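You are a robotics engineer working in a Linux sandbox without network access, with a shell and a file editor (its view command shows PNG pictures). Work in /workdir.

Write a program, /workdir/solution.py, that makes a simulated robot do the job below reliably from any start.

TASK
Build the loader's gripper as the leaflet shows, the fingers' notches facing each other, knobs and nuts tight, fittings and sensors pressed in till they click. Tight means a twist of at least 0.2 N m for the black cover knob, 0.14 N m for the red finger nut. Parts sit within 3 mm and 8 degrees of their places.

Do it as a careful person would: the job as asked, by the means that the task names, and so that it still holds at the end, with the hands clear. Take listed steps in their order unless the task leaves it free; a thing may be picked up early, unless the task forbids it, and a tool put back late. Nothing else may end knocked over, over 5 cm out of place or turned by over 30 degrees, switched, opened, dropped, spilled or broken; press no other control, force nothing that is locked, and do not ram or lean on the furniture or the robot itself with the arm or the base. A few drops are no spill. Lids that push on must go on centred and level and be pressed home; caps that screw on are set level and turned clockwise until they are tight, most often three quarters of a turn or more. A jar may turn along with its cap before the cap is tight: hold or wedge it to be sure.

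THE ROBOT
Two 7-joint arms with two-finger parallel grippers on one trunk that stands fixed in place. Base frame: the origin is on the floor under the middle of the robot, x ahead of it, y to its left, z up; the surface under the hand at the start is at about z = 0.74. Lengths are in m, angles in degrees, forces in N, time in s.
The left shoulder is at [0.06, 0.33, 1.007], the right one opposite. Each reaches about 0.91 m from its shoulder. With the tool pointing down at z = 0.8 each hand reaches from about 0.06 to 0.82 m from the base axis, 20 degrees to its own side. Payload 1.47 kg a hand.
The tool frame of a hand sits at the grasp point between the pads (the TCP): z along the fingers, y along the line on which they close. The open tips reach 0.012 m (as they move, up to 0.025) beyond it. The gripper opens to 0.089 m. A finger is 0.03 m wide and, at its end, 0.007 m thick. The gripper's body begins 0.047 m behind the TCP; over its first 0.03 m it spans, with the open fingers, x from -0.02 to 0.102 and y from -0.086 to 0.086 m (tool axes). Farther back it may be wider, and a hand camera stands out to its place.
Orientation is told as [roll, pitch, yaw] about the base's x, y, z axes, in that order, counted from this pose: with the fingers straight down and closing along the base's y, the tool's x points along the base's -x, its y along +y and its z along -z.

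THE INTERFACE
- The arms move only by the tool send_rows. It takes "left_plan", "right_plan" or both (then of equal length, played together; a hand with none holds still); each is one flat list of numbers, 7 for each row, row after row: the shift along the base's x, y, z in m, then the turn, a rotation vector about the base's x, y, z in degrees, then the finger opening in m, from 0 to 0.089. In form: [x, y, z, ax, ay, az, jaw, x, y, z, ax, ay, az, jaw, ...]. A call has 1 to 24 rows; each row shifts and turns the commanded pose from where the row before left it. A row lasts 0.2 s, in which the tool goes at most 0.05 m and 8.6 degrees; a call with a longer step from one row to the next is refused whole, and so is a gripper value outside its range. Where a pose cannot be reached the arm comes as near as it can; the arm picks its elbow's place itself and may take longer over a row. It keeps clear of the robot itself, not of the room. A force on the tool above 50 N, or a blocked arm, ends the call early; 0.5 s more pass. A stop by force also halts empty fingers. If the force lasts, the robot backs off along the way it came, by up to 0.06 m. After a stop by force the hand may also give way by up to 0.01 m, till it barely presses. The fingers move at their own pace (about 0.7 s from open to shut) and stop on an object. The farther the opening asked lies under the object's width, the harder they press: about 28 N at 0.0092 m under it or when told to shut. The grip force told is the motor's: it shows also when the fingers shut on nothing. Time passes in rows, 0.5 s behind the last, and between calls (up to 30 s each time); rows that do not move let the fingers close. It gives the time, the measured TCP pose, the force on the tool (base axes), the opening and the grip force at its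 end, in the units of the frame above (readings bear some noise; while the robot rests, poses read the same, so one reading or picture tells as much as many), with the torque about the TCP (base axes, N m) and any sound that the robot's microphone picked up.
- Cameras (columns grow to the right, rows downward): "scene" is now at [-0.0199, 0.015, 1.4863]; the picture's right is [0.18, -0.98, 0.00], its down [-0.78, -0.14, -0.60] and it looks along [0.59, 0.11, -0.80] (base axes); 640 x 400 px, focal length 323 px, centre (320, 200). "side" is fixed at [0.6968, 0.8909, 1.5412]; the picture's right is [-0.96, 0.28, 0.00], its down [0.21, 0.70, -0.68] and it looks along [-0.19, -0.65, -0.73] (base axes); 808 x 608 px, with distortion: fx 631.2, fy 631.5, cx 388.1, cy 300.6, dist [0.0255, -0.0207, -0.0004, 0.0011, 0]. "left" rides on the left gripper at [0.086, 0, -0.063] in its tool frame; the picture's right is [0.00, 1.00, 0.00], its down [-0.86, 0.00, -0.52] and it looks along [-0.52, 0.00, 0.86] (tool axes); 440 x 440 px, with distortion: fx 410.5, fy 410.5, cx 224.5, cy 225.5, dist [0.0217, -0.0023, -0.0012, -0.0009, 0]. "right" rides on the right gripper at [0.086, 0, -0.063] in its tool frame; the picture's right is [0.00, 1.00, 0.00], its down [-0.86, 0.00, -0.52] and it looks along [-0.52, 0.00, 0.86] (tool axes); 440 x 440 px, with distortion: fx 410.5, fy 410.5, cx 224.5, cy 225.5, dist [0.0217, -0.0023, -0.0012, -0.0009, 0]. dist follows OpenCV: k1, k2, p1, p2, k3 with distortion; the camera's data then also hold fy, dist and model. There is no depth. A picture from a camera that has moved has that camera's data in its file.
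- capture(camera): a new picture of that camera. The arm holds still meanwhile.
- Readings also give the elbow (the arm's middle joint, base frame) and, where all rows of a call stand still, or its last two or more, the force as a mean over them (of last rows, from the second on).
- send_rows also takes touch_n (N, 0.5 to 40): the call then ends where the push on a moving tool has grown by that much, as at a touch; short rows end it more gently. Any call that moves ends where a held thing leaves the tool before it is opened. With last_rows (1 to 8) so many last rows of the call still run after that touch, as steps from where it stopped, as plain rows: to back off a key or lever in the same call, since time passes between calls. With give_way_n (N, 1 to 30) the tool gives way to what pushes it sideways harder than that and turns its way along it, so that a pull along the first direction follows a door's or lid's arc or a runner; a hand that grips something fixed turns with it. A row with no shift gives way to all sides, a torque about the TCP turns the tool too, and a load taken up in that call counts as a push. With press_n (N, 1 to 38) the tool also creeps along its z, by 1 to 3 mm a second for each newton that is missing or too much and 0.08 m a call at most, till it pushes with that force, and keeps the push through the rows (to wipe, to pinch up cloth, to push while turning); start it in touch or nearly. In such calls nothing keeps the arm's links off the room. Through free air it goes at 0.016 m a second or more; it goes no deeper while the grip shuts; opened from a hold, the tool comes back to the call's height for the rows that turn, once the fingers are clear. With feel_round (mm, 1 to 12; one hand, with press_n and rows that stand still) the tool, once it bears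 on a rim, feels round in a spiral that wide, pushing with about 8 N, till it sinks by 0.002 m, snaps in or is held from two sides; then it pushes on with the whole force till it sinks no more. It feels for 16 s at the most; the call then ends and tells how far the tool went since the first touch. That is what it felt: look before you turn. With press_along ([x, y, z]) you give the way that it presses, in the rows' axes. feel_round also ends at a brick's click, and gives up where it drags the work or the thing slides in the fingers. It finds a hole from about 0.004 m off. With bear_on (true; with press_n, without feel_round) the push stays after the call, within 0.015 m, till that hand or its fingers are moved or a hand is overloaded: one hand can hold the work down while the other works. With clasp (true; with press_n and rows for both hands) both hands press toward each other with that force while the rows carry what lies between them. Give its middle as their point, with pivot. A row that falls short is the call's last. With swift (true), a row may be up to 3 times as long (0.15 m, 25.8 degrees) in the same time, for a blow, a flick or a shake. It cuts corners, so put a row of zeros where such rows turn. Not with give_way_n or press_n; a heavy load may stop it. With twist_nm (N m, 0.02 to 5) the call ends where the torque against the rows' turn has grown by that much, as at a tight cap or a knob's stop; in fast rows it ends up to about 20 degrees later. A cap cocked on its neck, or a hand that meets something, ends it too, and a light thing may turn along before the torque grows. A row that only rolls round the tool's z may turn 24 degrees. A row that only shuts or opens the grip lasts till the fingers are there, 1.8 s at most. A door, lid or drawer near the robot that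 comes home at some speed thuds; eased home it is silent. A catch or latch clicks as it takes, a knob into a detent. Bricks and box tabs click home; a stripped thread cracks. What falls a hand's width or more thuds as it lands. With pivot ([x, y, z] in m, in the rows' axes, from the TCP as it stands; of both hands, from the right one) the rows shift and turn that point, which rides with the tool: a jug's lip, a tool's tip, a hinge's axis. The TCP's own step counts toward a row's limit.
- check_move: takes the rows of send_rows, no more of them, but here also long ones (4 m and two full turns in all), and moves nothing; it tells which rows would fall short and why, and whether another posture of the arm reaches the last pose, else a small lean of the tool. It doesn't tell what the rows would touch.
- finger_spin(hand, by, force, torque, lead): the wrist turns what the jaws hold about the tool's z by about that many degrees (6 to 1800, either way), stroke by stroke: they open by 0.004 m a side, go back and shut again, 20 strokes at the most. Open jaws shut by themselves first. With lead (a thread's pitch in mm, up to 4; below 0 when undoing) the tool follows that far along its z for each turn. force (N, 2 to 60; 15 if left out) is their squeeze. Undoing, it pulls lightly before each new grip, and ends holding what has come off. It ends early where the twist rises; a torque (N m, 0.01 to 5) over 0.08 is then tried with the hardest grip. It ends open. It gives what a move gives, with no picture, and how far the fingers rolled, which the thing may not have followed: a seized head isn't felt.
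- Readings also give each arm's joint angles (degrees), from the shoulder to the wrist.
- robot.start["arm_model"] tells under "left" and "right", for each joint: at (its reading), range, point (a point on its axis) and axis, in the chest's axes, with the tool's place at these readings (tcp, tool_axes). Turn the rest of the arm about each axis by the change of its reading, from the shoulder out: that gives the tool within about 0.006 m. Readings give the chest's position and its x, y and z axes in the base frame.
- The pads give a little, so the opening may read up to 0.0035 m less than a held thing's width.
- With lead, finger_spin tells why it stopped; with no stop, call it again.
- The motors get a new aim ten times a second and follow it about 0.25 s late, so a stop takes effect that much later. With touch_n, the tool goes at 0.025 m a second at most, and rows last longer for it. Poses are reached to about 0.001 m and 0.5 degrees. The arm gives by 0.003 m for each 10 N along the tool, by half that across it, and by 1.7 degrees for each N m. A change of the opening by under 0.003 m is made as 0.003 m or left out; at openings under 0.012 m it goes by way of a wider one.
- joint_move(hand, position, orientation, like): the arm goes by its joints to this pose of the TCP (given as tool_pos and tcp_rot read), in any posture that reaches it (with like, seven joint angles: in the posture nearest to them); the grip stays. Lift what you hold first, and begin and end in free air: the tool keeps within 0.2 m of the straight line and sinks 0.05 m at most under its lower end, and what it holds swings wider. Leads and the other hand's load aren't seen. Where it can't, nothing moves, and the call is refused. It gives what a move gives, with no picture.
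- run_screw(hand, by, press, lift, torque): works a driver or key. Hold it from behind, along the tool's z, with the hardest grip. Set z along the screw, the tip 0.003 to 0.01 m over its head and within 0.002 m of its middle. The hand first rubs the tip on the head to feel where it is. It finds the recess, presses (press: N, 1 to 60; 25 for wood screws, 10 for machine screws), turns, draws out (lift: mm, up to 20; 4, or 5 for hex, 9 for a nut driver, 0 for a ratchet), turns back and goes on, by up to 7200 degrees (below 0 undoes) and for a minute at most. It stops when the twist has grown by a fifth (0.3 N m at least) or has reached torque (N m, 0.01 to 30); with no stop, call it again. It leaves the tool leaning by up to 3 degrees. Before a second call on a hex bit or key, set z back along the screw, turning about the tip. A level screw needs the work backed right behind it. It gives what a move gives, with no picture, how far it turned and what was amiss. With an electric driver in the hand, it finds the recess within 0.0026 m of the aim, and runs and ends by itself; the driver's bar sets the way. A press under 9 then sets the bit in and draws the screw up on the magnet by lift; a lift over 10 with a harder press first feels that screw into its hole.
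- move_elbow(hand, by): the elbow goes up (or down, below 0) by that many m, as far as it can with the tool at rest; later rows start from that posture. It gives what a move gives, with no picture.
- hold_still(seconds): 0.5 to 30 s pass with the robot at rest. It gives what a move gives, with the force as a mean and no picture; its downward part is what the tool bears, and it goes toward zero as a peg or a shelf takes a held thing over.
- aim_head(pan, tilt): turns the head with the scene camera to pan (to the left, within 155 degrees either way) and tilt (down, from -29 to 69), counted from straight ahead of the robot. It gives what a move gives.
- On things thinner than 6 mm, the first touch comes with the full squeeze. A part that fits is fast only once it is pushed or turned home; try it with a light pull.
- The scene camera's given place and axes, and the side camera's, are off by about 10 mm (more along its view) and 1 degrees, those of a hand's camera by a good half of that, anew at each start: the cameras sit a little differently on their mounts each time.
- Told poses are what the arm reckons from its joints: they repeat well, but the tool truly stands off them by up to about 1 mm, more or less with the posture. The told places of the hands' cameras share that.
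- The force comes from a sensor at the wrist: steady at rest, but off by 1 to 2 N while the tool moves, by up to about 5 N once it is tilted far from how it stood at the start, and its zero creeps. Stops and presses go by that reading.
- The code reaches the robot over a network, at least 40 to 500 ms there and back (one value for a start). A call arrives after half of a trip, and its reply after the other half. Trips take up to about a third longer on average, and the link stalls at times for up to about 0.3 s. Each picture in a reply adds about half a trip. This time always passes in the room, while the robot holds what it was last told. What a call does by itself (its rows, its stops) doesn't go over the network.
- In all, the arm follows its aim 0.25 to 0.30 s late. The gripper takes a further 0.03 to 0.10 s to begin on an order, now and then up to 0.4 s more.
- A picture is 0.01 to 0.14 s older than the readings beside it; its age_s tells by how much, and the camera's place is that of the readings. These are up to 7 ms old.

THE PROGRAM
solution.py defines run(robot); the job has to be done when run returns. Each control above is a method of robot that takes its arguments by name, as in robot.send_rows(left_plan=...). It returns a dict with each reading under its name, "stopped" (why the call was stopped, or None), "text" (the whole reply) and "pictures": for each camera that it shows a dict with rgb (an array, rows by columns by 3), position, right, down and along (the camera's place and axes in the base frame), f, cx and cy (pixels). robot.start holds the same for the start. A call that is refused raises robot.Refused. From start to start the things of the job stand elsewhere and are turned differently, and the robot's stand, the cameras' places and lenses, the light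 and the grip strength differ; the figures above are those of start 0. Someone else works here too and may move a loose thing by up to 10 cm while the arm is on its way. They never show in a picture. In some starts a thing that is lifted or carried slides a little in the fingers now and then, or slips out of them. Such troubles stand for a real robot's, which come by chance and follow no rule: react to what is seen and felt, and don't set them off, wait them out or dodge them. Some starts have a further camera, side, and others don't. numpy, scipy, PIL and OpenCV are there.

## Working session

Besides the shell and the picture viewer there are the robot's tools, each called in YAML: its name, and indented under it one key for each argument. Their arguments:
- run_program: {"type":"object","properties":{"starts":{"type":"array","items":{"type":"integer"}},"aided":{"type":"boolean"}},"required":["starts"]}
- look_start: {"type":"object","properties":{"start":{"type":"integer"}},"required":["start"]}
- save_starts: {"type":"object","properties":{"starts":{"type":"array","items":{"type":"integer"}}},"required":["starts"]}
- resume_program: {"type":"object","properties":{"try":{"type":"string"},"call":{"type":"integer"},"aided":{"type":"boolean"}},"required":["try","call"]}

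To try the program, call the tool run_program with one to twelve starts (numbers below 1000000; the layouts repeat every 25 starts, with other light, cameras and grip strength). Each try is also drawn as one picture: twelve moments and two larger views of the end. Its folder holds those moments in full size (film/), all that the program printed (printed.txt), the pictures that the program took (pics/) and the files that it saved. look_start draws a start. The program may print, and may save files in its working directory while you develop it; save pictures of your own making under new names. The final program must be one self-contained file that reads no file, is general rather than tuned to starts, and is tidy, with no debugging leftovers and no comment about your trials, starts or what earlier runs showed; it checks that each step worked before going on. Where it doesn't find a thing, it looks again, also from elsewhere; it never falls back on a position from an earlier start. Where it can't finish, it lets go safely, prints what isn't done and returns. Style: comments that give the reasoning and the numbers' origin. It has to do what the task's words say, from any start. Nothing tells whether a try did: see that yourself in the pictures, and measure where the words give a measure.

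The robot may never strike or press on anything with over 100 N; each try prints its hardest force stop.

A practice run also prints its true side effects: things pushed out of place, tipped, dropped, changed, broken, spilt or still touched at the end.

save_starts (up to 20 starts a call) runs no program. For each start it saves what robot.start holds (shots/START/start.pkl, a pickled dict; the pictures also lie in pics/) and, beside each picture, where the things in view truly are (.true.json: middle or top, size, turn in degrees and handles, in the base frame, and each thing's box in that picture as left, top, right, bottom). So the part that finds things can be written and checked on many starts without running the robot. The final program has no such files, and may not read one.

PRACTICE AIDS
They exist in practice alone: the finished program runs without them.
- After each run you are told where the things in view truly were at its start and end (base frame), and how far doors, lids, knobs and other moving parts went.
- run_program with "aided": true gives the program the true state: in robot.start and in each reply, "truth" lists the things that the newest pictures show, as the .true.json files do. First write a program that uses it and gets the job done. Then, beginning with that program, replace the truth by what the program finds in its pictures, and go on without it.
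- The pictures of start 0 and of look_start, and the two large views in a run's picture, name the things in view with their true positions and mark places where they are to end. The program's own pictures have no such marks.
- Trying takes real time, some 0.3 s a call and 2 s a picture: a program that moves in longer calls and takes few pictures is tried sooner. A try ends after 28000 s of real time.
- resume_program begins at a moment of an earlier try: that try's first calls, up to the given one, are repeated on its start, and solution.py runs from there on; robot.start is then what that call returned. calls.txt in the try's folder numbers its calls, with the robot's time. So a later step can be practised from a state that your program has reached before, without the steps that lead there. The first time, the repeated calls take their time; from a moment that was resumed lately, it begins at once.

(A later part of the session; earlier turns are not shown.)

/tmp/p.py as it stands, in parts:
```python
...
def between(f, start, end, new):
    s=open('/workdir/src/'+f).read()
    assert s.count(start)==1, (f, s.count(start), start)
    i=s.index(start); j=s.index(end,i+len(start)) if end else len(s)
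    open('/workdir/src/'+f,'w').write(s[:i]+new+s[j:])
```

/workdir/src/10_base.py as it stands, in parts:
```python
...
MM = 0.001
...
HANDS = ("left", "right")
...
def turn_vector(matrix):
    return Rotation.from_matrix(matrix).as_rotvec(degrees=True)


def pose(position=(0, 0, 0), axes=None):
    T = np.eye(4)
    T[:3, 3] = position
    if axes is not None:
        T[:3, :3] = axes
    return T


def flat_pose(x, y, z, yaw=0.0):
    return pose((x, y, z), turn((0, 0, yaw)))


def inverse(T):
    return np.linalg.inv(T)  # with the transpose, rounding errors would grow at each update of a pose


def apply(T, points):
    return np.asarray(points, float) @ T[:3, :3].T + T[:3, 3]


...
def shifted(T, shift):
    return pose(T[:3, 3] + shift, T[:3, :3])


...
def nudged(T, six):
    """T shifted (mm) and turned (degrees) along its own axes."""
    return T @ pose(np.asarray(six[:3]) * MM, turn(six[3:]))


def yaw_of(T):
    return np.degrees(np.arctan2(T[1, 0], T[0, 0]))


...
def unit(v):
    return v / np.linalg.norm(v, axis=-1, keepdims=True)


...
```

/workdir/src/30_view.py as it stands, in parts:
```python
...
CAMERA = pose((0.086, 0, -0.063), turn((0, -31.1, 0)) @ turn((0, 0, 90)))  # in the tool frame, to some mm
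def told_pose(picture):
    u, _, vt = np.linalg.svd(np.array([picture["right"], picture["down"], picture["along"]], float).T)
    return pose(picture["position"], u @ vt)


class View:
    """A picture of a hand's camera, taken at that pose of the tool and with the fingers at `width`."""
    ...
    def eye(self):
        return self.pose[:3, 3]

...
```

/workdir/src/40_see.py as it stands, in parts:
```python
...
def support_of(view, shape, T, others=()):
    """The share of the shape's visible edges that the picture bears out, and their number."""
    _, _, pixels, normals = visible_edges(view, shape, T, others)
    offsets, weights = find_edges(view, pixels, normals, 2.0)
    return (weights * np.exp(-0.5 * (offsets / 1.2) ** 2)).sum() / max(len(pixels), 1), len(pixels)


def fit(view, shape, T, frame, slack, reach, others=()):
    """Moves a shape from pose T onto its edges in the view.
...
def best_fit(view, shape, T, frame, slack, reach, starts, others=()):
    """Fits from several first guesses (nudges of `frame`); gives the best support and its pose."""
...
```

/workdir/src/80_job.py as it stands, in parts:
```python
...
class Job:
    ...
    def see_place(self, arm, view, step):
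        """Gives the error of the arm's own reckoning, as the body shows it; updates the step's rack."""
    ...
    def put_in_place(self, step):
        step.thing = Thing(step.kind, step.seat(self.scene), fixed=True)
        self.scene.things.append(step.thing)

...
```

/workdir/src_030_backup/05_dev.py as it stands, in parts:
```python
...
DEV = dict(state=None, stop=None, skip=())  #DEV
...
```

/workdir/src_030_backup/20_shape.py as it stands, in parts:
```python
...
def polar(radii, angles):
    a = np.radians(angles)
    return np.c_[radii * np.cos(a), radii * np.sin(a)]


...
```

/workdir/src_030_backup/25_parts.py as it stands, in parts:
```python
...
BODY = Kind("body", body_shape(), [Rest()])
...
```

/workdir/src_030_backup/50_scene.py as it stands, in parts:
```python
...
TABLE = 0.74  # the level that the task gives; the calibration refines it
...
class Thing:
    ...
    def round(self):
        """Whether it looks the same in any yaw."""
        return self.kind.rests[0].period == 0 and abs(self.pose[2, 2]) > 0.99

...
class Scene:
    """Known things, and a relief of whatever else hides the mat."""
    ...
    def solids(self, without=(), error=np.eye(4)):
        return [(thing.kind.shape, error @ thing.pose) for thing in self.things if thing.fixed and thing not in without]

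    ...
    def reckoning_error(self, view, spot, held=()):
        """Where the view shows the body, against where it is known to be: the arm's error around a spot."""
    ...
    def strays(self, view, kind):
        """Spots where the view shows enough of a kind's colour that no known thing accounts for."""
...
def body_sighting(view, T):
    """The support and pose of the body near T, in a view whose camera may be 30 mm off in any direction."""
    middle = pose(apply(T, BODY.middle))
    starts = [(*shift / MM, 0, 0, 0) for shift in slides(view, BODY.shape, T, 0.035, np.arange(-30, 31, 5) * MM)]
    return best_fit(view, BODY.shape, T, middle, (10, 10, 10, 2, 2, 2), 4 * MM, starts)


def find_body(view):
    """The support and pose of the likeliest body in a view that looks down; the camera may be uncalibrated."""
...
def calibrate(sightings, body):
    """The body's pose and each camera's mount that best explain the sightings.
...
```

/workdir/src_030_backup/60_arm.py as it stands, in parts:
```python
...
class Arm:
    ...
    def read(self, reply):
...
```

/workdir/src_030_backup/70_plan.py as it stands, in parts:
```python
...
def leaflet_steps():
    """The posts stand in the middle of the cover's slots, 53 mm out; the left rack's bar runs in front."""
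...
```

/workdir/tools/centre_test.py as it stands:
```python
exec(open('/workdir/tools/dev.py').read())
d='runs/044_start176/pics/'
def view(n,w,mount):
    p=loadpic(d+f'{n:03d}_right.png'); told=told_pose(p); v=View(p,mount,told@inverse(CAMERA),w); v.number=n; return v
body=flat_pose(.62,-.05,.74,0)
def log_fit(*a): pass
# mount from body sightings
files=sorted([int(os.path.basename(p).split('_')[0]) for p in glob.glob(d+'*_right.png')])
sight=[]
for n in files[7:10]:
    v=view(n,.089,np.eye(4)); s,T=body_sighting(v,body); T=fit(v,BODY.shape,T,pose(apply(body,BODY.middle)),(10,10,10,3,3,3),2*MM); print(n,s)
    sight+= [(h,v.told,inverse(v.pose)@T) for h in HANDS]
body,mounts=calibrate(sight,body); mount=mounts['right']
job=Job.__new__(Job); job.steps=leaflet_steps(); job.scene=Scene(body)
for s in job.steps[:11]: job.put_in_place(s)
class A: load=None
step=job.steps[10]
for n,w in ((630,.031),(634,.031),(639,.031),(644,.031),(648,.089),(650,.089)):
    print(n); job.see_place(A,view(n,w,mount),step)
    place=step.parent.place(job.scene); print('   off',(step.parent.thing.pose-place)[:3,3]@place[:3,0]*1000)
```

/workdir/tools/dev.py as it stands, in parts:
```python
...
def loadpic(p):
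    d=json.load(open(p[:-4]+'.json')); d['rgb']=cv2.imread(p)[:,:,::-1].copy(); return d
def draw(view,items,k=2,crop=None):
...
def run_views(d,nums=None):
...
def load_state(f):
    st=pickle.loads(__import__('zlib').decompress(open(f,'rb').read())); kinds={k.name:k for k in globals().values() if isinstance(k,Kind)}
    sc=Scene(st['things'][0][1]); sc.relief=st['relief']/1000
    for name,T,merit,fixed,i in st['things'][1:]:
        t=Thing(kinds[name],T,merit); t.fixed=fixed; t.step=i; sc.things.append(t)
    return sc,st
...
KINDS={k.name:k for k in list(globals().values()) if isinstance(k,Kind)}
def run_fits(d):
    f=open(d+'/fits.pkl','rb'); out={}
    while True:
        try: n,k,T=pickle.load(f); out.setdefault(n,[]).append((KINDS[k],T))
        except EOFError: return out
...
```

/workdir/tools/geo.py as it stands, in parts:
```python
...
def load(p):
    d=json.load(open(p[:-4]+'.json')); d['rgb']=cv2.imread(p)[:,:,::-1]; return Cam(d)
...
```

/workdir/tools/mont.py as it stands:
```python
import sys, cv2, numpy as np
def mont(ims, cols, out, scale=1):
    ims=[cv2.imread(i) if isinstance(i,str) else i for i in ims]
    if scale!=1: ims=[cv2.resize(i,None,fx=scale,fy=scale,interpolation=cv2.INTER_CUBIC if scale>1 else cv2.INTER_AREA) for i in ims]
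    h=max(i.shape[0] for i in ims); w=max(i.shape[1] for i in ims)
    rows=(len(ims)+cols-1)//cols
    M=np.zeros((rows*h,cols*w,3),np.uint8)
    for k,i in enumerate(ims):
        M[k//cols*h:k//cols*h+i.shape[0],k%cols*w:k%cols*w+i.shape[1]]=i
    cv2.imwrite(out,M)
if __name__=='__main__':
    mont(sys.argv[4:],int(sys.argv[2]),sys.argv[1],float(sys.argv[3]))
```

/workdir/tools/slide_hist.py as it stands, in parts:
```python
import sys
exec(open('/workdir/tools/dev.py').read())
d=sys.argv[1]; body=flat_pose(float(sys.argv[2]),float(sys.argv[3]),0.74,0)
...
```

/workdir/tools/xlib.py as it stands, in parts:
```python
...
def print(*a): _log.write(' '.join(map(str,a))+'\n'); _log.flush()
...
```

```bash
cd /workdir && cat >> tools/centre_test.py <<'E'
print('-----')
def reset(x,n_steps):
    job.steps=leaflet_steps(); job.scene=Scene(body)
    for s in job.steps[:3]: job.put_in_place(s)
    job.steps[1].thing.pose=nudged(job.steps[1].thing.pose,(x,0,0,0,0,0))
    for s in job.steps[3:n_steps]: job.put_in_place(s)
_log=log
def log(*a):
    if 'rack' in a[0]: _log(*a)
for n,w,k,si in ((450,.02,6,6),(459,.03,7,6),(519,.04,8,8),(528,.046,9,8),(577,.022,10,10),(630,.031,11,10)):
  for x in (-4,-3,-2,0,2):
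    reset(x,k); step=job.steps[si]
    try: v=view(n,w,mount)
    except Exception: break
    print(n,x,end=' '); job.see_place(A,v,step)
    place=step.parent.place(job.scene); print('   off',(step.parent.thing.pose-place)[:3,3]@place[:3,0]*1000)
E
timeout 500 python3 tools/centre_test.py | sed -n '/-----/,$p'; sed -n 100,126p src/25_parts.py
```

```text
-----
519 -4     rack 0.7926 [-0.2378 -0.1446  0.    ] at [-2.277  -1.5301  0.    ]
   off -2.2769694186928557
519 -3     rack 0.7921 [-0.2715 -0.1448  0.    ] at [-2.2715 -1.5287  0.    ]
   off -2.2715293603157933
519 -2     rack 0.7906 [-0.2951 -0.1534  0.    ] at [-2.2672 -1.5376 -0.    ]
   off -2.267196880336453
519 0     rack 0.7892 [-0.3201 -0.1497  0.    ] at [-2.2652 -1.5272 -0.    ]
   off -2.2652171415863323
519 2     rack 0.7903 [-0.312  -0.1417  0.    ] at [-2.2663 -1.5238  0.    ]
   off -2.2663201610312615
528 -4     rack 0.7812 [-0.1775 -0.1667  0.    ] at [-2.4704 -1.5457 -0.    ]
   off -2.4704346726884
528 -3     rack 0.7825 [-0.1836 -0.1634 -0.    ] at [-2.4695 -1.5444  0.    ]
   off -2.469542853268876
528 -2     rack 0.7818 [-0.1941 -0.1627 -0.    ] at [-2.4671 -1.5432  0.    ]
   off -2.4671056349568157
528 0     rack 0.781 [-0.2204 -0.1617  0.    ] at [-2.4619 -1.542   0.    ]
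   off -2.461875681400424
528 2     rack 0.7811 [-0.2139 -0.1637  0.    ] at [-2.4619 -1.543   0.    ]
   off -2.4618759618151054
577 -4     rack 0.7207 [ 0.2526  0.0764 -0.    ] at [-1.2015 -0.3594  0.    ]
   off -1.2015021581325196
577 -3     rack 0.72 [0.2379 0.0733 0.    ] at [-1.1987 -0.3613 -0.    ]
   off -1.1986517183956389
577 -2     rack 0.7205 [ 0.2183  0.0716 -0.    ] at [-1.1962 -0.363  -0.    ]
   off -1.1961749599332387
577 0     rack 0.72 [0.196  0.0715 0.    ] at [-1.1914 -0.3633 -0.    ]
   off -1.1913938345435382
577 2     rack 0.721 [ 0.2008  0.0688 -0.    ] at [-1.1944 -0.3685  0.    ]
   off -1.1944493711195578
630 -4     rack 0.6845 [0.1349 0.1063 0.    ] at [-0.6062 -0.0001  0.    ]
   off -0.6061629488887021
630 -3     rack 0.6823 [ 0.1312  0.1064 -0.    ] at [-0.5982 -0.0005  0.    ]
   off -0.5982450299167092
630 -2     rack 0.6857 [ 0.1395  0.1127 -0.    ] at [-0.6163 -0.0086 -0.    ]
   off -0.6162859158253331
630 0     rack 0.6823 [0.1205 0.1027 0.    ] at [-0.6    -0.0058  0.    ]
   off -0.6000067198186508
630 2     rack 0.6829 [0.1275 0.1053 0.    ] at [-0.6026 -0.0069  0.    ]
   off -0.6025620633993621

def cover_shape():
    shape = Shape(2.0).prism(rect(-112.8, 112.8, -29.1, 29.1), 0, 6).cylinder(9, -1, 6.01, hole=True)
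    for side in (-1, 1):
        shape.prism(rect(side * 37.6, side * 68.3, -11.75, 11.75), -1, 6.01, hole=True)
        shape.cylinder(4.4, -1, 6.01, hole=True, at=(side * 98, 0))
    return shape


def plug_shape(colour, radius):
    """The 12 mm plug of a sensor or fitting, with its chamfered end at the origin."""
    return Shape(0.8).paint(colour).cylinder(radius - 0.9, 0, 1.3, "b").cylinder(radius, 1.2, 12.3, "s")


ON_SIDE = (0, 90, 0)
ALL_ROUND = range(0, 180, 15)
FINGER_OUTLINE = np.array([(13.7, 19.76), (-38.6, 19.76), (-38.6, 19), (-19.75, 0),
                           (-38.6, -19), (-38.6, -19.76), (13.7, -19.76)])

BODY = Kind("body", body_shape(), [Rest()])
HOLDER = Kind("wooden holder", Shape(2.5).paint("wood").prism(rect(-95, 95, -19, 19), 0, 18), [Rest(period=180)])
TRESTLE = Kind(
    "trestle",
    Shape(2.0).paint("wood").prism(rect(-84, -72, -24, 24), 0, 14).prism(rect(72, 84, -24, 24), 0, 14)
    .prism(rect(-72, 72, -8, 8), 0, 4),
    [Rest(period=180)])
PINION = Kind(
```

```bash
cd /workdir && grep -E "calibration" runs/045_start176/log.txt | cut -c1-260; awk '/STEP 6/{f=1} /STEP 12/{f=0} f' runs/045_start176/log.txt | grep -E "STEP|error|rack|centring|pic" | grep -v seen | cut -c1-140 | grep -v "pic" | head -70
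```

```text
calibration [-10.8944   7.3385  -0.0066   0.2036   1.4879  -4.1773  -0.8281   0.2335  -0.1454   0.3271  -5.0609   6.9901   2.3612  -0.5397  -0.3687  -0.145 ] rms [0.318  0.5486 0.6062 0.1691 0.4751 0.4369]
STEP 6 left riser at #452 call 451 real 687
    error [-0.5699  1.223   0.3116] [-0.0024  0.0197  0.0449] (np.float64(0.7749088732685069), 364)
    rack 0.8793 [-0.0128 -0.0093 -0.    ] at [ 0.1174 -0.4949  0.    ]
    error [-0.4253  1.5831  0.5635] [0.0006 0.0372 0.0359] (np.float64(0.7500714111080775), 340)
    rack 0.8707 [0.0423 0.1292 0.    ] at [-1.3509 -0.1396  0.    ]
STEP 7 right riser at #487 call 486 real 728
    error [0.0806 0.6035 0.1544] [ 0.071  -0.0158  0.1559] (np.float64(0.6745481159164778), 208)
    rack 0.8167 [ 0.0011 -0.0009  0.    ] at [-0.1141 -0.0729 -0.    ]
    error [0.2902 0.1604 0.1671] [ 0.0943 -0.0221  0.2315] (np.float64(0.6553386859994358), 140)
    rack 0.7846 [0.2537 0.0899 0.    ] at [-0.3627  0.7246 -0.    ]
STEP 8 left notched finger at #524 call 523 real 778
    error [ 0.6687 -1.0633  0.3633] [0.0101 0.0361 0.0326] (np.float64(0.633457063333142), 296)
    rack 0.8798 [-0.0852 -0.0017 -0.    ] at [-2.14   -0.5045  0.    ]
    error [ 0.4421 -1.0444  0.2754] [0.0015 0.0415 0.0397] (np.float64(0.8774999673331814), 304)
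    rack 0.8213 [-0.0592  0.0351  0.    ] at [-2.3463 -0.4597  0.    ]
STEP 9 right notched finger at #552 call 551 real 816
    error [-1.08   -0.9023 -0.1583] [0.0528 0.0011 0.0734] (np.float64(0.6360576067798955), 314)
    rack 0.8177 [-0.1041 -0.3316  0.    ] at [-0.0789  0.2086 -0.    ]
    error [-1.0547 -1.1163 -0.0612] [ 0.0336 -0.0029 -0.0066] (np.float64(0.6815587984972552), 312)
    rack 0.8056 [-0.0864 -0.0245 -0.    ] at [-1.0266  0.2987 -0.    ]
STEP 10 left nut at #581 call 580 real 866
    error [-0.9742 -0.1409 -0.0617] [-0.0227 -0.0072  0.0602] (np.float64(0.6949084018202649), 364)
    rack 0.8301 [0.087  0.2693 0.    ] at [-1.6758  0.0807  0.    ]
    error [-1.4845 -1.4203 -0.3857] [0.1178 0.0271 0.0097] (np.float64(0.6391950335872996), 382)
    rack 0.687 [ 0.3128 -0.1056  0.    ] at [-1.8923  0.1038  0.    ]
    centring -1.892
    error [-1.5985 -1.6898 -0.1792] [0.113  0.0348 0.0274] (np.float64(0.6149776141602769), 401)
    rack 0.6846 [-0.0943 -0.0358  0.    ] at [-0.9127  0.0791 -0.    ]
    centring -0.9127
    error [-1.646  -1.2528 -0.2671] [0.1272 0.0352 0.0079] (np.float64(0.6136547699060675), 405)
    rack 0.6932 [ 0.0249 -0.0954  0.    ] at [-0.1848 -0.0322 -0.    ]
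    error [-1.4468 -0.9051 -0.201 ] [ 0.0929  0.0147 -0.0194] (np.float64(0.6705840579128618), 497)
    rack 0.7337 [ 0.125  -0.0269  0.    ] at [ 0.4813  0.1232 -0.    ]
STEP 11 right nut at #661 call 660 real 1044
    error [-0.6315 -0.0583  0.1356] [ 0.0093 -0.0652  0.0556] (np.float64(0.8054574143812233), 282)
    rack 0.8436 [ 0.1694 -0.1791 -0.    ] at [-0.7469  0.663  -0.    ]
    error [-0.8039 -0.3087  0.045 ] [-0.0114 -0.0628  0.0622] (np.float64(0.7358426444737721), 228)
    rack 0.6782 [-0.056   0.1389  0.    ] at [-0.26   -0.1227 -0.    ]
    error [-0.7871 -0.1932  0.0789] [ 0.0247 -0.0693  0.0855] (np.float64(0.7974670123855728), 329)
    rack 0.7465 [ 0.1451  0.0625 -0.    ] at [-0.3574 -0.1604 -0.    ]
```

```bash
cd /workdir && cat > tools/centre_test.py <<'E'
exec(open('/workdir/tools/dev.py').read())
d='runs/044_start176/pics/'
def view(n,w,mounts):
    f=glob.glob(d+f'{n:03d}_*.png')[0]; h=f.split('_')[-1][:-4]
    p=loadpic(f); told=told_pose(p); v=View(p,mounts[h],told@inverse(CAMERA),w); v.number=n; v.hand=h; return v
def log_fit(*a): pass
none={h:np.eye(4) for h in HANDS}
_log=log
def log(*a): pass
support,seen=max((find_body(view(n,.089,none)) for n in (4,7,10,12,15,17,20,23,26,29,31,34)),key=lambda e:e[0])
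body=flat_pose(*seen[:2,3],TABLE,yaw_of(seen)); print(body[:3,3])
log=_log
sight=[]
for n in (37,39,42,46,48,51):
    v=view(n,.089,none); s,T=body_sighting(v,body); T=fit(v,BODY.shape,T,pose(apply(body,BODY.middle)),(10,10,10,3,3,3),2*MM); print(n,s)
    sight+= [(v.hand,v.told,inverse(v.pose)@T)]
body,mounts=calibrate(sight,body); print(body[:3,3],yaw_of(body))
pickle.dump((body,mounts),open('/tmp/cal176.pkl','wb'))
job=Job.__new__(Job); job.steps=leaflet_steps(); job.scene=Scene(body)
class A: load=None
for s in job.steps[:6]: job.put_in_place(s)
for n,w,si,put in ((450,.028,6,0),(459,.035,6,1),(490,.028,7,0),(499,.035,7,1),(519,.04,8,0),(528,.046,8,1),(548,.04,9,0),(558,.046,9,1),(577,.022,10,0),(630,.031,10,1),(634,.031,10,0),(639,.031,10,0),(644,.031,10,0),(648,.089,10,0),(650,.089,10,0)):
    step=job.steps[si]
    if put: job.put_in_place(step)
    print(n); job.see_place(A,view(n,w,mounts),step)
E
timeout 500 python3 tools/centre_test.py
```

```text
[ 0.631 -0.057  0.74 ]
37 0.8425726325085623
39 0.7928619614861303
42 0.7867891036908626
46 0.8626997702340115
48 0.8011041548446056
51 0.8131822537314958
calibration [-10.7668   7.3777   0.0035   0.2478   1.5835  -4.3621  -0.861    0.2103  -0.1284   0.2962  -5.0743   7.0509   2.3115  -0.5199  -0.3682  -0.18  ] rms [0.3029 0.6182 0.6045 0.236  0.4225 0.4424]
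[ 0.621 -0.05   0.74 ] -0.2293757820677394
450
    error [-0.498   1.1532  0.4207] [-0.0021  0.0045  0.0204] (np.float64(0.8895298239169058), 362)
    rack 0.8489 [-0.0081 -0.0248  0.    ] at [-0.4043 -0.554  -0.    ]
459
    error [-0.7505  1.5022  0.5655] [0.0021 0.0124 0.0206] (np.float64(0.8412110722324749), 337)
    rack 0.8458 [-0.1984  0.0338  0.    ] at [-1.727  -0.7644 -0.    ]
490
    error [-0.4246 -0.975   0.2927] [-0.0373 -0.0481 -0.1264] (np.float64(0.7484699582794597), 343)
    rack 0.5861 [-0.0008 -0.0251  0.    ] at [-0.4614 -0.3369  0.    ]
499
    error [-0.3411 -0.9193  0.0241] [-0.034  -0.0397 -0.1207] (np.float64(0.8147783415450692), 322)
    rack 0.7965 [-0.0339  0.1036  0.    ] at [-0.5962  0.2493 -0.    ]
519
    error [ 0.4545 -0.8707  0.3877] [0.0199 0.0085 0.0208] (np.float64(0.5506826116630641), 300)
    rack 0.8222 [-0.1198 -0.0325 -0.    ] at [-2.3997 -1.159  -0.    ]
528
    error [ 0.4338 -1.0477  0.3609] [0.0186 0.0067 0.0257] (np.float64(0.7037562227320553), 297)
    rack 0.8007 [-0.2024 -0.0326 -0.    ] at [-2.3896 -1.1364 -0.    ]
548
    error [-1.2754 -1.0254 -0.061 ] [ 0.0547 -0.0268  0.0996] (np.float64(0.6847636597658303), 315)
    rack 0.5638 [-0.3309 -0.1581  0.    ] at [-0.423  -0.0714 -0.    ]
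558
    error [-1.4001 -0.8493  0.0152] [ 0.0396 -0.0337  0.0338] (np.float64(0.7857745142457583), 307)
    rack 0.7999 [-0.0444  0.0633  0.    ] at [-1.5101  0.3266  0.    ]
577
    error [-1.4114 -0.5835 -0.2631] [0.11   0.0279 0.0419] (np.float64(0.7525162542041587), 463)
    rack 0.7227 [-0.2057  0.3387  0.    ] at [-1.9959 -0.4341 -0.    ]
630
    error [-0.8925  1.8112  0.2569] [ 0.0273  0.0725 -0.1585] (np.float64(0.4660696972646192), 308)
    rack 0.6297 [-0.5094 -0.1684 -0.    ] at [-5.547   0.2839 -0.    ]
634
    error [-1.254  -1.5376  0.153 ] [0.0683 0.029  0.0401] (np.float64(0.7306499721575586), 325)
639
    error [-1.6135 -1.4545  0.1658] [0.0627 0.042  0.0347] (np.float64(0.7375397757709752), 320)
644
    error [-1.3506 -0.9659  0.044 ] [0.0446 0.0459 0.0646] (np.float64(0.734087082359413), 456)
648
    error [-0.304  -0.556   0.0922] [-0.0012 -0.0074  0.0294] (np.float64(0.8990098980752768), 389)
    rack 0.4539 [ 0.0075 -0.0266  0.    ] at [ 0.5315 -0.7637 -0.    ]
650
    error [-0.837  -0.2118 -0.129 ] [0.0232 0.0003 0.0427] (np.float64(0.8109555731443641), 550)
    rack 0.716 [ 0.1025  0.0879 -0.    ] at [ 1.9557 -0.7192 -0.    ]
```

```bash
cd /workdir && cp -r src src_044_backup && cat > tools/lock_data.py <<'E'
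# collects views in which the body was fitted, with what else stood in them
exec(open('/workdir/tools/dev.py').read())
import re
rng=np.random.default_rng(0); out=[]
for d in sorted(glob.glob('runs/04[25]_start*')+glob.glob('runs/030_start*')):
    step=None; cases=[]
    for l in open(d+'/log.txt'):
        if l.startswith('STEP'): step=int(l.split()[1])
        m=re.match(r'\s+#(\d+) pic (\w+)',l)
        if m: n=int(m[1]); held=False
        if re.match(r'\s+load ',l): held=True
        m=re.match(r'\s+error \[(.*?)\] \[(.*?)\] \(np.float64\((.*?)\), (\d+)',l)
        if m and int(m[4])>60: cases.append([step,n,held,float(m[3]),False])
        if re.match(r'\s+sits ',l) and cases and cases[-1][1]==n: cases[-1][4]=True
    cases=[c for c in cases if c[2] or c[4] or c[0] in (10,11)]
    pick=[cases[i] for i in rng.choice(len(cases),min(len(cases),12),replace=False)]
    F=run_fits(d); st=load_state(d+'/state0.z')[1]; body=st['things'][0][1]
    vs={v.number:v for v in run_views(d,[c[1] for c in pick])}
    for step,n,held,s,sits in pick:
        if n not in vs: continue
        seen=[T for k,T in F[n] if k is BODY][0]; load=[(k.name,T) for k,T in F[n][:1] if held]
        v=vs[n]; out.append(dict(file=v.file,rec=v.rec,step=step,held=load,support=s,body=body,seen=seen,placed=step+(not held)))
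pickle.dump(out,open('/tmp/lock.pkl','wb')); print(len(out))
E
timeout 550 python3 tools/lock_data.py
```

```text
288
```

```bash
cd /workdir && cat > tools/p1.py <<'E'
exec(open('/workdir/tools/p.py').read())
between('src/50_scene.py','    def reckoning_error(','    def strays(','''    def reckoning_error(self, view, spot, held=()):
        """Where the view shows the body, against where it is known to be: the arm's error around a spot."""
        shape, T, frame = BODY.shape, self.body.pose, pose(spot)
        others, slack = self.solids([self.body]) + list(held), (1, 1, 0.7, 0.15, 0.15, 0.2)
        seen = fit(view, shape, T, frame, slack, 2.5 * MM, others)
        support, count = support_of(view, shape, seen, others)
        if support < 0.75 and count > 50:
            # The body has edges side by side, so from 2 mm off the fit may settle on the wrong ones.
            starts = [(*view.pose[:3, :2] @ across, 0, 0, 0) for across in polar(2.5, np.arange(0, 360, 60))]
            better, other = best_fit(view, shape, T, frame, slack, 2.5 * MM, starts, others)
            if better > max(0.5, support + 0.05):
                seen = other
        error = seen @ inverse(T)  #DEV
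        log("    error", (apply(error, spot) - spot) * 1000, turn_vector(error[:3, :3]), support_of(view, shape, seen, others), f"first {support:.2f}")  #DEV
        log_fit(view, BODY, seen)  #DEV
        return seen @ inverse(T)

''')
E
cat tools/p.py; python3 tools/p1.py; sed -n '/def reckoning_error/,/def strays/p' src/50_scene.py
cat > tools/lock_test.py <<'E'
exec(open('/workdir/tools/dev.py').read())
def log(*a): pass
def log_fit(*a): pass
data=pickle.load(open('/tmp/lock.pkl','rb')); part=int(sys.argv[1]); size=float(sys.argv[2]); rng=np.random.default_rng(part); res=[]
for c in data[part::2]:
    r=c['rec']; v=View(loadpic(c['file']),r['mount'],r['tool'],r['width'])
    job=Job.__new__(Job); job.steps=leaflet_steps()
    if c['support']<.55 and c['step']!=3: continue
    off=unit(rng.normal(size=3)*(1,1,.6))*size*MM
    job.scene=Scene(shifted(c['seen'],off) if size else c['body'])
    for s in job.steps[:c['placed']]: job.put_in_place(s)
    spot=job.steps[c['step']].place(job.scene)[:3,3]; held=[(KINDS[k].shape,T) for k,T in c['held']]
    sc=job.scene; others=sc.solids([sc.body])+held
    old=fit(v,BODY.shape,sc.body.pose,pose(spot),(1,1,.7,.15,.15,.2),2.5*MM,others)
    t=time.time(); new=sc.reckoning_error(v,spot,held)@sc.body.pose; t=time.time()-t
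    loc=apply(inverse(sc.body.pose),spot)
    def miss(T):
        d=apply(T,loc)-apply(c['seen'],loc); s=unit(spot-v.eye); return np.linalg.norm(d-s*(d@s))*1000, abs(d@s)*1000
    res.append((c['step'],*miss(old),*miss(new),t))
    if res[-1][3]>1 or res[-1][4]>2: print(c['file'],c['step'],np.round(res[-1][1:],2),round(c['support'],2),round(support_of(v,BODY.shape,new,others)[0],2))
res=np.array(res); print(len(res),'old across>1',(res[:,1]>1).sum(),'new',(res[:,3]>1).sum(),'along>2 old',(res[:,2]>2).sum(),'new',(res[:,4]>2).sum(),'median',np.median(res[:,1:],0),'mean t',res[:,5].mean())
E
(OMP_NUM_THREADS=1 timeout 550 python3 tools/lock_test.py 0 3 > /tmp/l0.txt & OMP_NUM_THREADS=1 timeout 550 python3 tools/lock_test.py 1 0 > /tmp/l1.txt; wait); cat /tmp/l0.txt /tmp/l1.txt
```

```text
import re
def sub(f, old, new, count=1):
    s=open('/workdir/src/'+f).read()
    assert s.count(old)>=1, (f, old[:80])
    assert count==0 or s.count(old)==count, (f, s.count(old), old[:80])
    open('/workdir/src/'+f,'w').write(s.replace(old,new))
def between(f, start, end, new):
    s=open('/workdir/src/'+f).read()
    assert s.count(start)==1, (f, s.count(start), start)
    i=s.index(start); j=s.index(end,i+len(start)) if end else len(s)
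    open('/workdir/src/'+f,'w').write(s[:i]+new+s[j:])
    def reckoning_error(self, view, spot, held=()):
        """Where the view shows the body, against where it is known to be: the arm's error around a spot."""
        others = self.solids([self.body]) + list(held)
        seen = fit(view, BODY.shape, self.body.pose, pose(spot), (1, 1, 0.7, 0.15, 0.15, 0.2), 2.5 * MM, others)
        error = seen @ inverse(self.body.pose)  #DEV
        log("    error", (apply(error, spot) - spot) * 1000, turn_vector(error[:3, :3]), support_of(view, BODY.shape, seen, others))  #DEV
        log_fit(view, BODY, seen)  #DEV
        return seen @ inverse(self.body.pose)

    def strays(self, view, kind):
runs/030_start124/pics/1047_left.png 13 [0.82 2.06 0.82 2.06 0.1 ] 0.92 0.71
runs/030_start124/pics/1072_left.png 13 [1.82 0.31 1.82 0.31 0.12] 0.91 0.61
runs/030_start128/pics/1318_right.png 14 [2.34 0.64 2.34 0.64 0.09] 0.79 0.49
runs/030_start129/pics/868_right.png 11 [2.36 2.46 2.36 2.46 0.11] 0.77 0.39
runs/030_start130/pics/1226_right.png 12 [1.   2.37 1.   2.37 0.09] 0.81 0.56
runs/030_start131/pics/1344_left.png 14 [5.03 1.15 5.03 1.15 0.09] 0.84 0.34
runs/042_start1027/pics/788_right.png 12 [2.72 0.28 2.72 0.28 0.1 ] 0.8 0.41
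runs/042_start1036/pics/903_right.png 15 [0.6  2.29 0.6  2.29 0.11] 0.91 0.81
runs/042_start1036/pics/623_right.png 11 [2.9  0.02 2.9  0.02 0.1 ] 0.85 0.71
runs/042_start1066/pics/866_right.png 13 [1.19 0.87 1.19 0.87 0.08] 0.74 0.75
runs/042_start1078/pics/818_right.png 13 [0.61 2.21 0.61 2.21 0.1 ] 0.91 0.7
runs/042_start1111/pics/884_right.png 13 [1.34 1.85 1.34 1.85 0.09] 0.6 0.61
runs/042_start1111/pics/552_left.png 8 [2.48 1.9  2.48 1.9  0.12] 0.86 0.51
runs/042_start1114/pics/164_left.png 3 [0.99 2.53 0.99 2.53 0.07] 0.12 0.12
runs/042_start152/pics/1007_right.png 15 [0.53 2.25 0.53 2.25 0.09] 0.89 0.82
141 old across>1 10 new 10 along>2 old 7 new 7 median [0.175 0.336 0.175 0.336 0.088] mean t 0.0840301902581614
143 old across>1 0 new 0 along>2 old 0 new 0 median [0.    0.    0.    0.    0.093] mean t 0.08856560133553885Traceback (most recent call last):
  File "/workdir/tools/p1.py", line 2, in <module>
    between('src/50_scene.py','    def reckoning_error(','    def strays(','''    def reckoning_error(self, view, spot, held=()):
    ~~~~~~~^^^^^^^^^^^^^^^^^^^^^^^^^^^^^^^^^^^^^^^^^^^^^^^^^^^^^^^^^^^^^^^^^^^^^^^^^^^^^^^^^^^^^^^^^^^^^^^^^^^^^^^^^^^^^^^^^^^^^^
            """Where the view shows the body, against where it is known to be: the arm's error around a spot."""
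            ^^^^^^^^^^^^^^^^^^^^^^^^^^^^^^^^^^^^^^^^^^^^^^^^^^^^^^^^^^^^^^^^^^^^^^^^^^^^^^^^^^^^^^^^^^^^^^^^^^^^
    ...<14 lines>...
    
    
    ''')
    ^^^^
  File "<string>", line 8, in between
FileNotFoundError: [Errno 2] No such file or directory: '/workdir/src/src/50_scene.py'
```

```bash
cd /workdir && sed -i "s#'src/50_scene.py'#'50_scene.py'#" tools/p1.py && python3 tools/p1.py && (OMP_NUM_THREADS=1 timeout 550 python3 tools/lock_test.py 0 3 > /tmp/l0.txt & OMP_NUM_THREADS=1 timeout 550 python3 tools/lock_test.py 1 0 > /tmp/l1.txt; wait); cat /tmp/l0.txt /tmp/l1.txt
```

```text
runs/042_start1036/pics/903_right.png 15 [0.6  2.29 0.6  2.29 0.13] 0.91 0.81
runs/042_start1066/pics/866_right.png 13 [1.19 0.87 1.19 0.87 0.11] 0.74 0.75
runs/042_start1111/pics/884_right.png 13 [1.34 1.85 5.6  0.69 0.69] 0.6 0.72
runs/042_start1114/pics/164_left.png 3 [0.99 2.53 0.99 2.53 0.54] 0.12 0.12
runs/042_start152/pics/1007_right.png 15 [0.53 2.25 0.53 2.25 0.12] 0.89 0.82
141 old across>1 10 new 2 along>2 old 7 new 3 median [0.175 0.336 0.149 0.309 0.119] mean t 0.28809949861350637
143 old across>1 0 new 0 along>2 old 0 new 0 median [0.    0.    0.    0.    0.121] mean t 0.2070095305676227
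```

```bash
cd /workdir && grep -A22 "#884 pic" runs/042_start1111/log.txt | cut -c1-170; cat > /tmp/t.py <<'E'
exec(open('/workdir/tools/dev.py').read())
def log_fit(*a): pass
c=[c for c in pickle.load(open('/tmp/lock.pkl','rb')) if 'start1111/pics/884' in c['file']][0]
r=c['rec']; v=View(loadpic(c['file']),r['mount'],r['tool'],r['width'])
job=Job.__new__(Job); job.steps=leaflet_steps(); job.scene=sc=Scene(c['body'])
for s in job.steps[:c['placed']]: job.put_in_place(s)
spot=job.steps[c['step']].place(job.scene)[:3,3]; held=[(KINDS[k].shape,T) for k,T in c['held']]; others=sc.solids([sc.body])+held
print(v.pose[:3,2])
ims=[];seen=[]
for a in [(0,0)]+list(polar(2.5,np.arange(0,360,60)))+list(polar(5,np.arange(0,360,60))):
    s,T=best_fit(v,BODY.shape,sc.body.pose,pose(spot),(1,1,.7,.15,.15,.2),2.5*MM,[(*v.pose[:3,:2]@a,0,0,0)],others)
    e=(apply(T@inverse(sc.body.pose),spot)-spot)*1000; print(np.round(a,1),round(s,2),e); seen.append((s,T))
best=max(seen,key=lambda e:e[0])[1]
cv2.imwrite('v/a.png',np.hstack([draw(v,[(BODY.shape,T,others)],1.6) for T in (c['seen'],best)]))
E
timeout 200 python3 /tmp/t.py
```

```text
[-0.134 -0.5   -0.856]
[0 0] 0.6 [ 0.173 -0.337  0.38 ]
[2.5 0. ] 0.62 [ 0.278 -0.426  0.404]
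[1.3 2.2] 0.65 [ 0.369 -0.546  0.665]
[-1.2  2.2] 0.6 [ 0.206 -0.394  0.624]
[-2.5  0. ] 0.58 [ 0.097 -0.222  0.348]
[-1.3 -2.2] 0.56 [ 0.024 -0.149  0.075]
[ 1.3 -2.2] 0.57 [ 0.087 -0.285  0.131]
[5. 0.] 0.22 [ 6.417 -1.237 -0.582]
[2.5 4.3] 0.7 [ 0.935 -4.539  3.57 ]
[-2.5  4.3] 0.12 [-3.496 -4.072  2.768]
[-5.  0.] 0.08 [-4.814  0.239  0.111]
[-2.5 -4.3] 0.55 [-0.436  2.66  -1.727]
[ 2.5 -4.3] 0.15 [ 5.584  1.446 -2.608]
```

View /workdir/v/a.png

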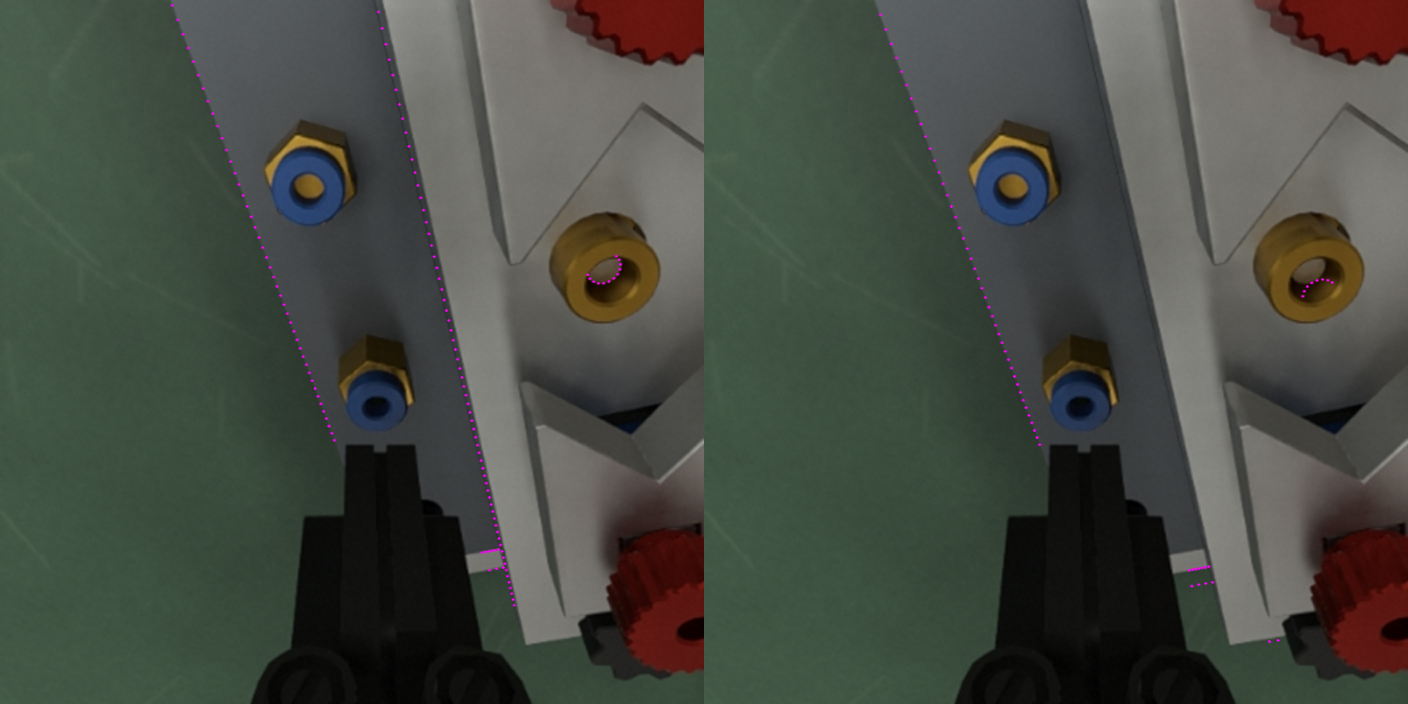

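```bash
cd /workdir && cat > tools/p1.py <<'E'
exec(open('/workdir/tools/p.py').read())
between('50_scene.py','    def reckoning_error(','    def strays(','''    def reckoning_error(self, view, spot, held=()):
        """Where the view shows the body, against where it is known to be: the arm's error around a spot.

        The body has edges side by side, and from 2 mm off a fit may settle on the wrong ones.
        So, unless it is plainly right, it has to stand against fits that begin all round it.
        """
        others, slack = self.solids([self.body]) + list(held), (1, 1, 0.7, 0.15, 0.15, 0.2)
        seen, most = None, 0.0
        for shift in [np.zeros(3), *polar(2.5 * MM, np.arange(0, 360, 60)) @ view.pose[:3, :2].T]:
            T = fit(view, BODY.shape, shifted(self.body.pose, shift), pose(spot + shift), slack, 2.5 * MM, others)
            support, count = support_of(view, BODY.shape, T, others)
            if seen is None: first = support  #DEV
            if seen is None or support > 0.5 and support * count > 1.15 * most:
                seen, most = T, support * count
                if support > 0.8:
                    break
        error = seen @ inverse(self.body.pose)  #DEV
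        log("    error", (apply(error, spot) - spot) * 1000, turn_vector(error[:3, :3]), support_of(view, BODY.shape, seen, others), f"first {first:.2f}")  #DEV
        log_fit(view, BODY, seen)  #DEV
        return seen @ inverse(self.body.pose)

''')
E
python3 tools/p1.py && (OMP_NUM_THREADS=1 timeout 550 python3 tools/lock_test.py 0 3 > /tmp/l0.txt & OMP_NUM_THREADS=1 timeout 550 python3 tools/lock_test.py 1 3.5 > /tmp/l1.txt; wait); cat /tmp/l0.txt /tmp/l1.txt;  (OMP_NUM_THREADS=1 timeout 550 python3 tools/lock_test.py 0 0 > /tmp/l0.txt & OMP_NUM_THREADS=1 timeout 550 python3 tools/lock_test.py 1 0 > /tmp/l1.txt; wait); cat /tmp/l0.txt /tmp/l1.txt
```

```text
runs/042_start1036/pics/903_right.png 15 [0.6  2.29 0.6  2.29 0.12] 0.91 0.81
runs/042_start1066/pics/866_right.png 13 [1.19 0.87 1.19 0.87 0.68] 0.74 0.75
runs/042_start1111/pics/884_right.png 13 [1.34 1.85 5.6  0.69 0.68] 0.6 0.72
runs/042_start1114/pics/164_left.png 3 [0.99 2.53 0.99 2.53 0.54] 0.12 0.12
runs/042_start152/pics/1007_right.png 15 [0.53 2.25 0.53 2.25 0.1 ] 0.89 0.82
141 old across>1 10 new 2 along>2 old 7 new 3 median [0.175 0.336 0.16  0.317 0.374] mean t 0.3986783856195761
runs/030_start124/pics/303_left.png 3 [1.86 0.91 1.86 0.91 0.5 ] 0.17 0.18
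runs/030_start128/pics/433_left.png 3 [1.72 2.   1.72 2.   0.51] 0.19 0.19
runs/030_start129/pics/1329_right.png 15 [0.34 2.3  0.34 2.3  0.67] 0.84 0.66
runs/030_start132/pics/994_left.png 10 [2.19 0.69 2.19 0.69 0.04] 0.96 0.97
runs/042_start1036/pics/206_left.png 3 [1.23 3.15 1.23 3.15 0.56] 0.11 0.11
runs/042_start1041/pics/1073_right.png 13 [3.78 0.73 3.78 0.73 0.75] 0.66 0.77
runs/042_start1066/pics/1027_left.png 15 [0.76 2.39 0.76 2.39 0.87] 0.88 0.73
runs/042_start152/pics/125_left.png 1 [0.83 2.29 0.83 2.29 0.32] 0.74 0.62
runs/042_start152/pics/203_left.png 3 [2.48 2.21 2.48 2.21 0.48] 0.12 0.12
runs/042_start156/pics/886_left.png 14 [0.58 2.67 0.58 2.67 0.57] 0.89 0.79
runs/045_start176/pics/209_left.png 3 [1.3  3.07 1.3  3.07 0.5 ] 0.1 0.11
143 old across>1 30 new 7 along>2 old 18 new 8 median [0.246 0.565 0.169 0.415 0.461] mean t 0.44505497125478893
141 old across>1 0 new 0 along>2 old 0 new 0 median [0.    0.    0.    0.    0.109] mean t 0.23983406851477657
143 old across>1 0 new 0 along>2 old 0 new 0 median [0.    0.    0.    0.    0.109] mean t 0.21888089680171513
```

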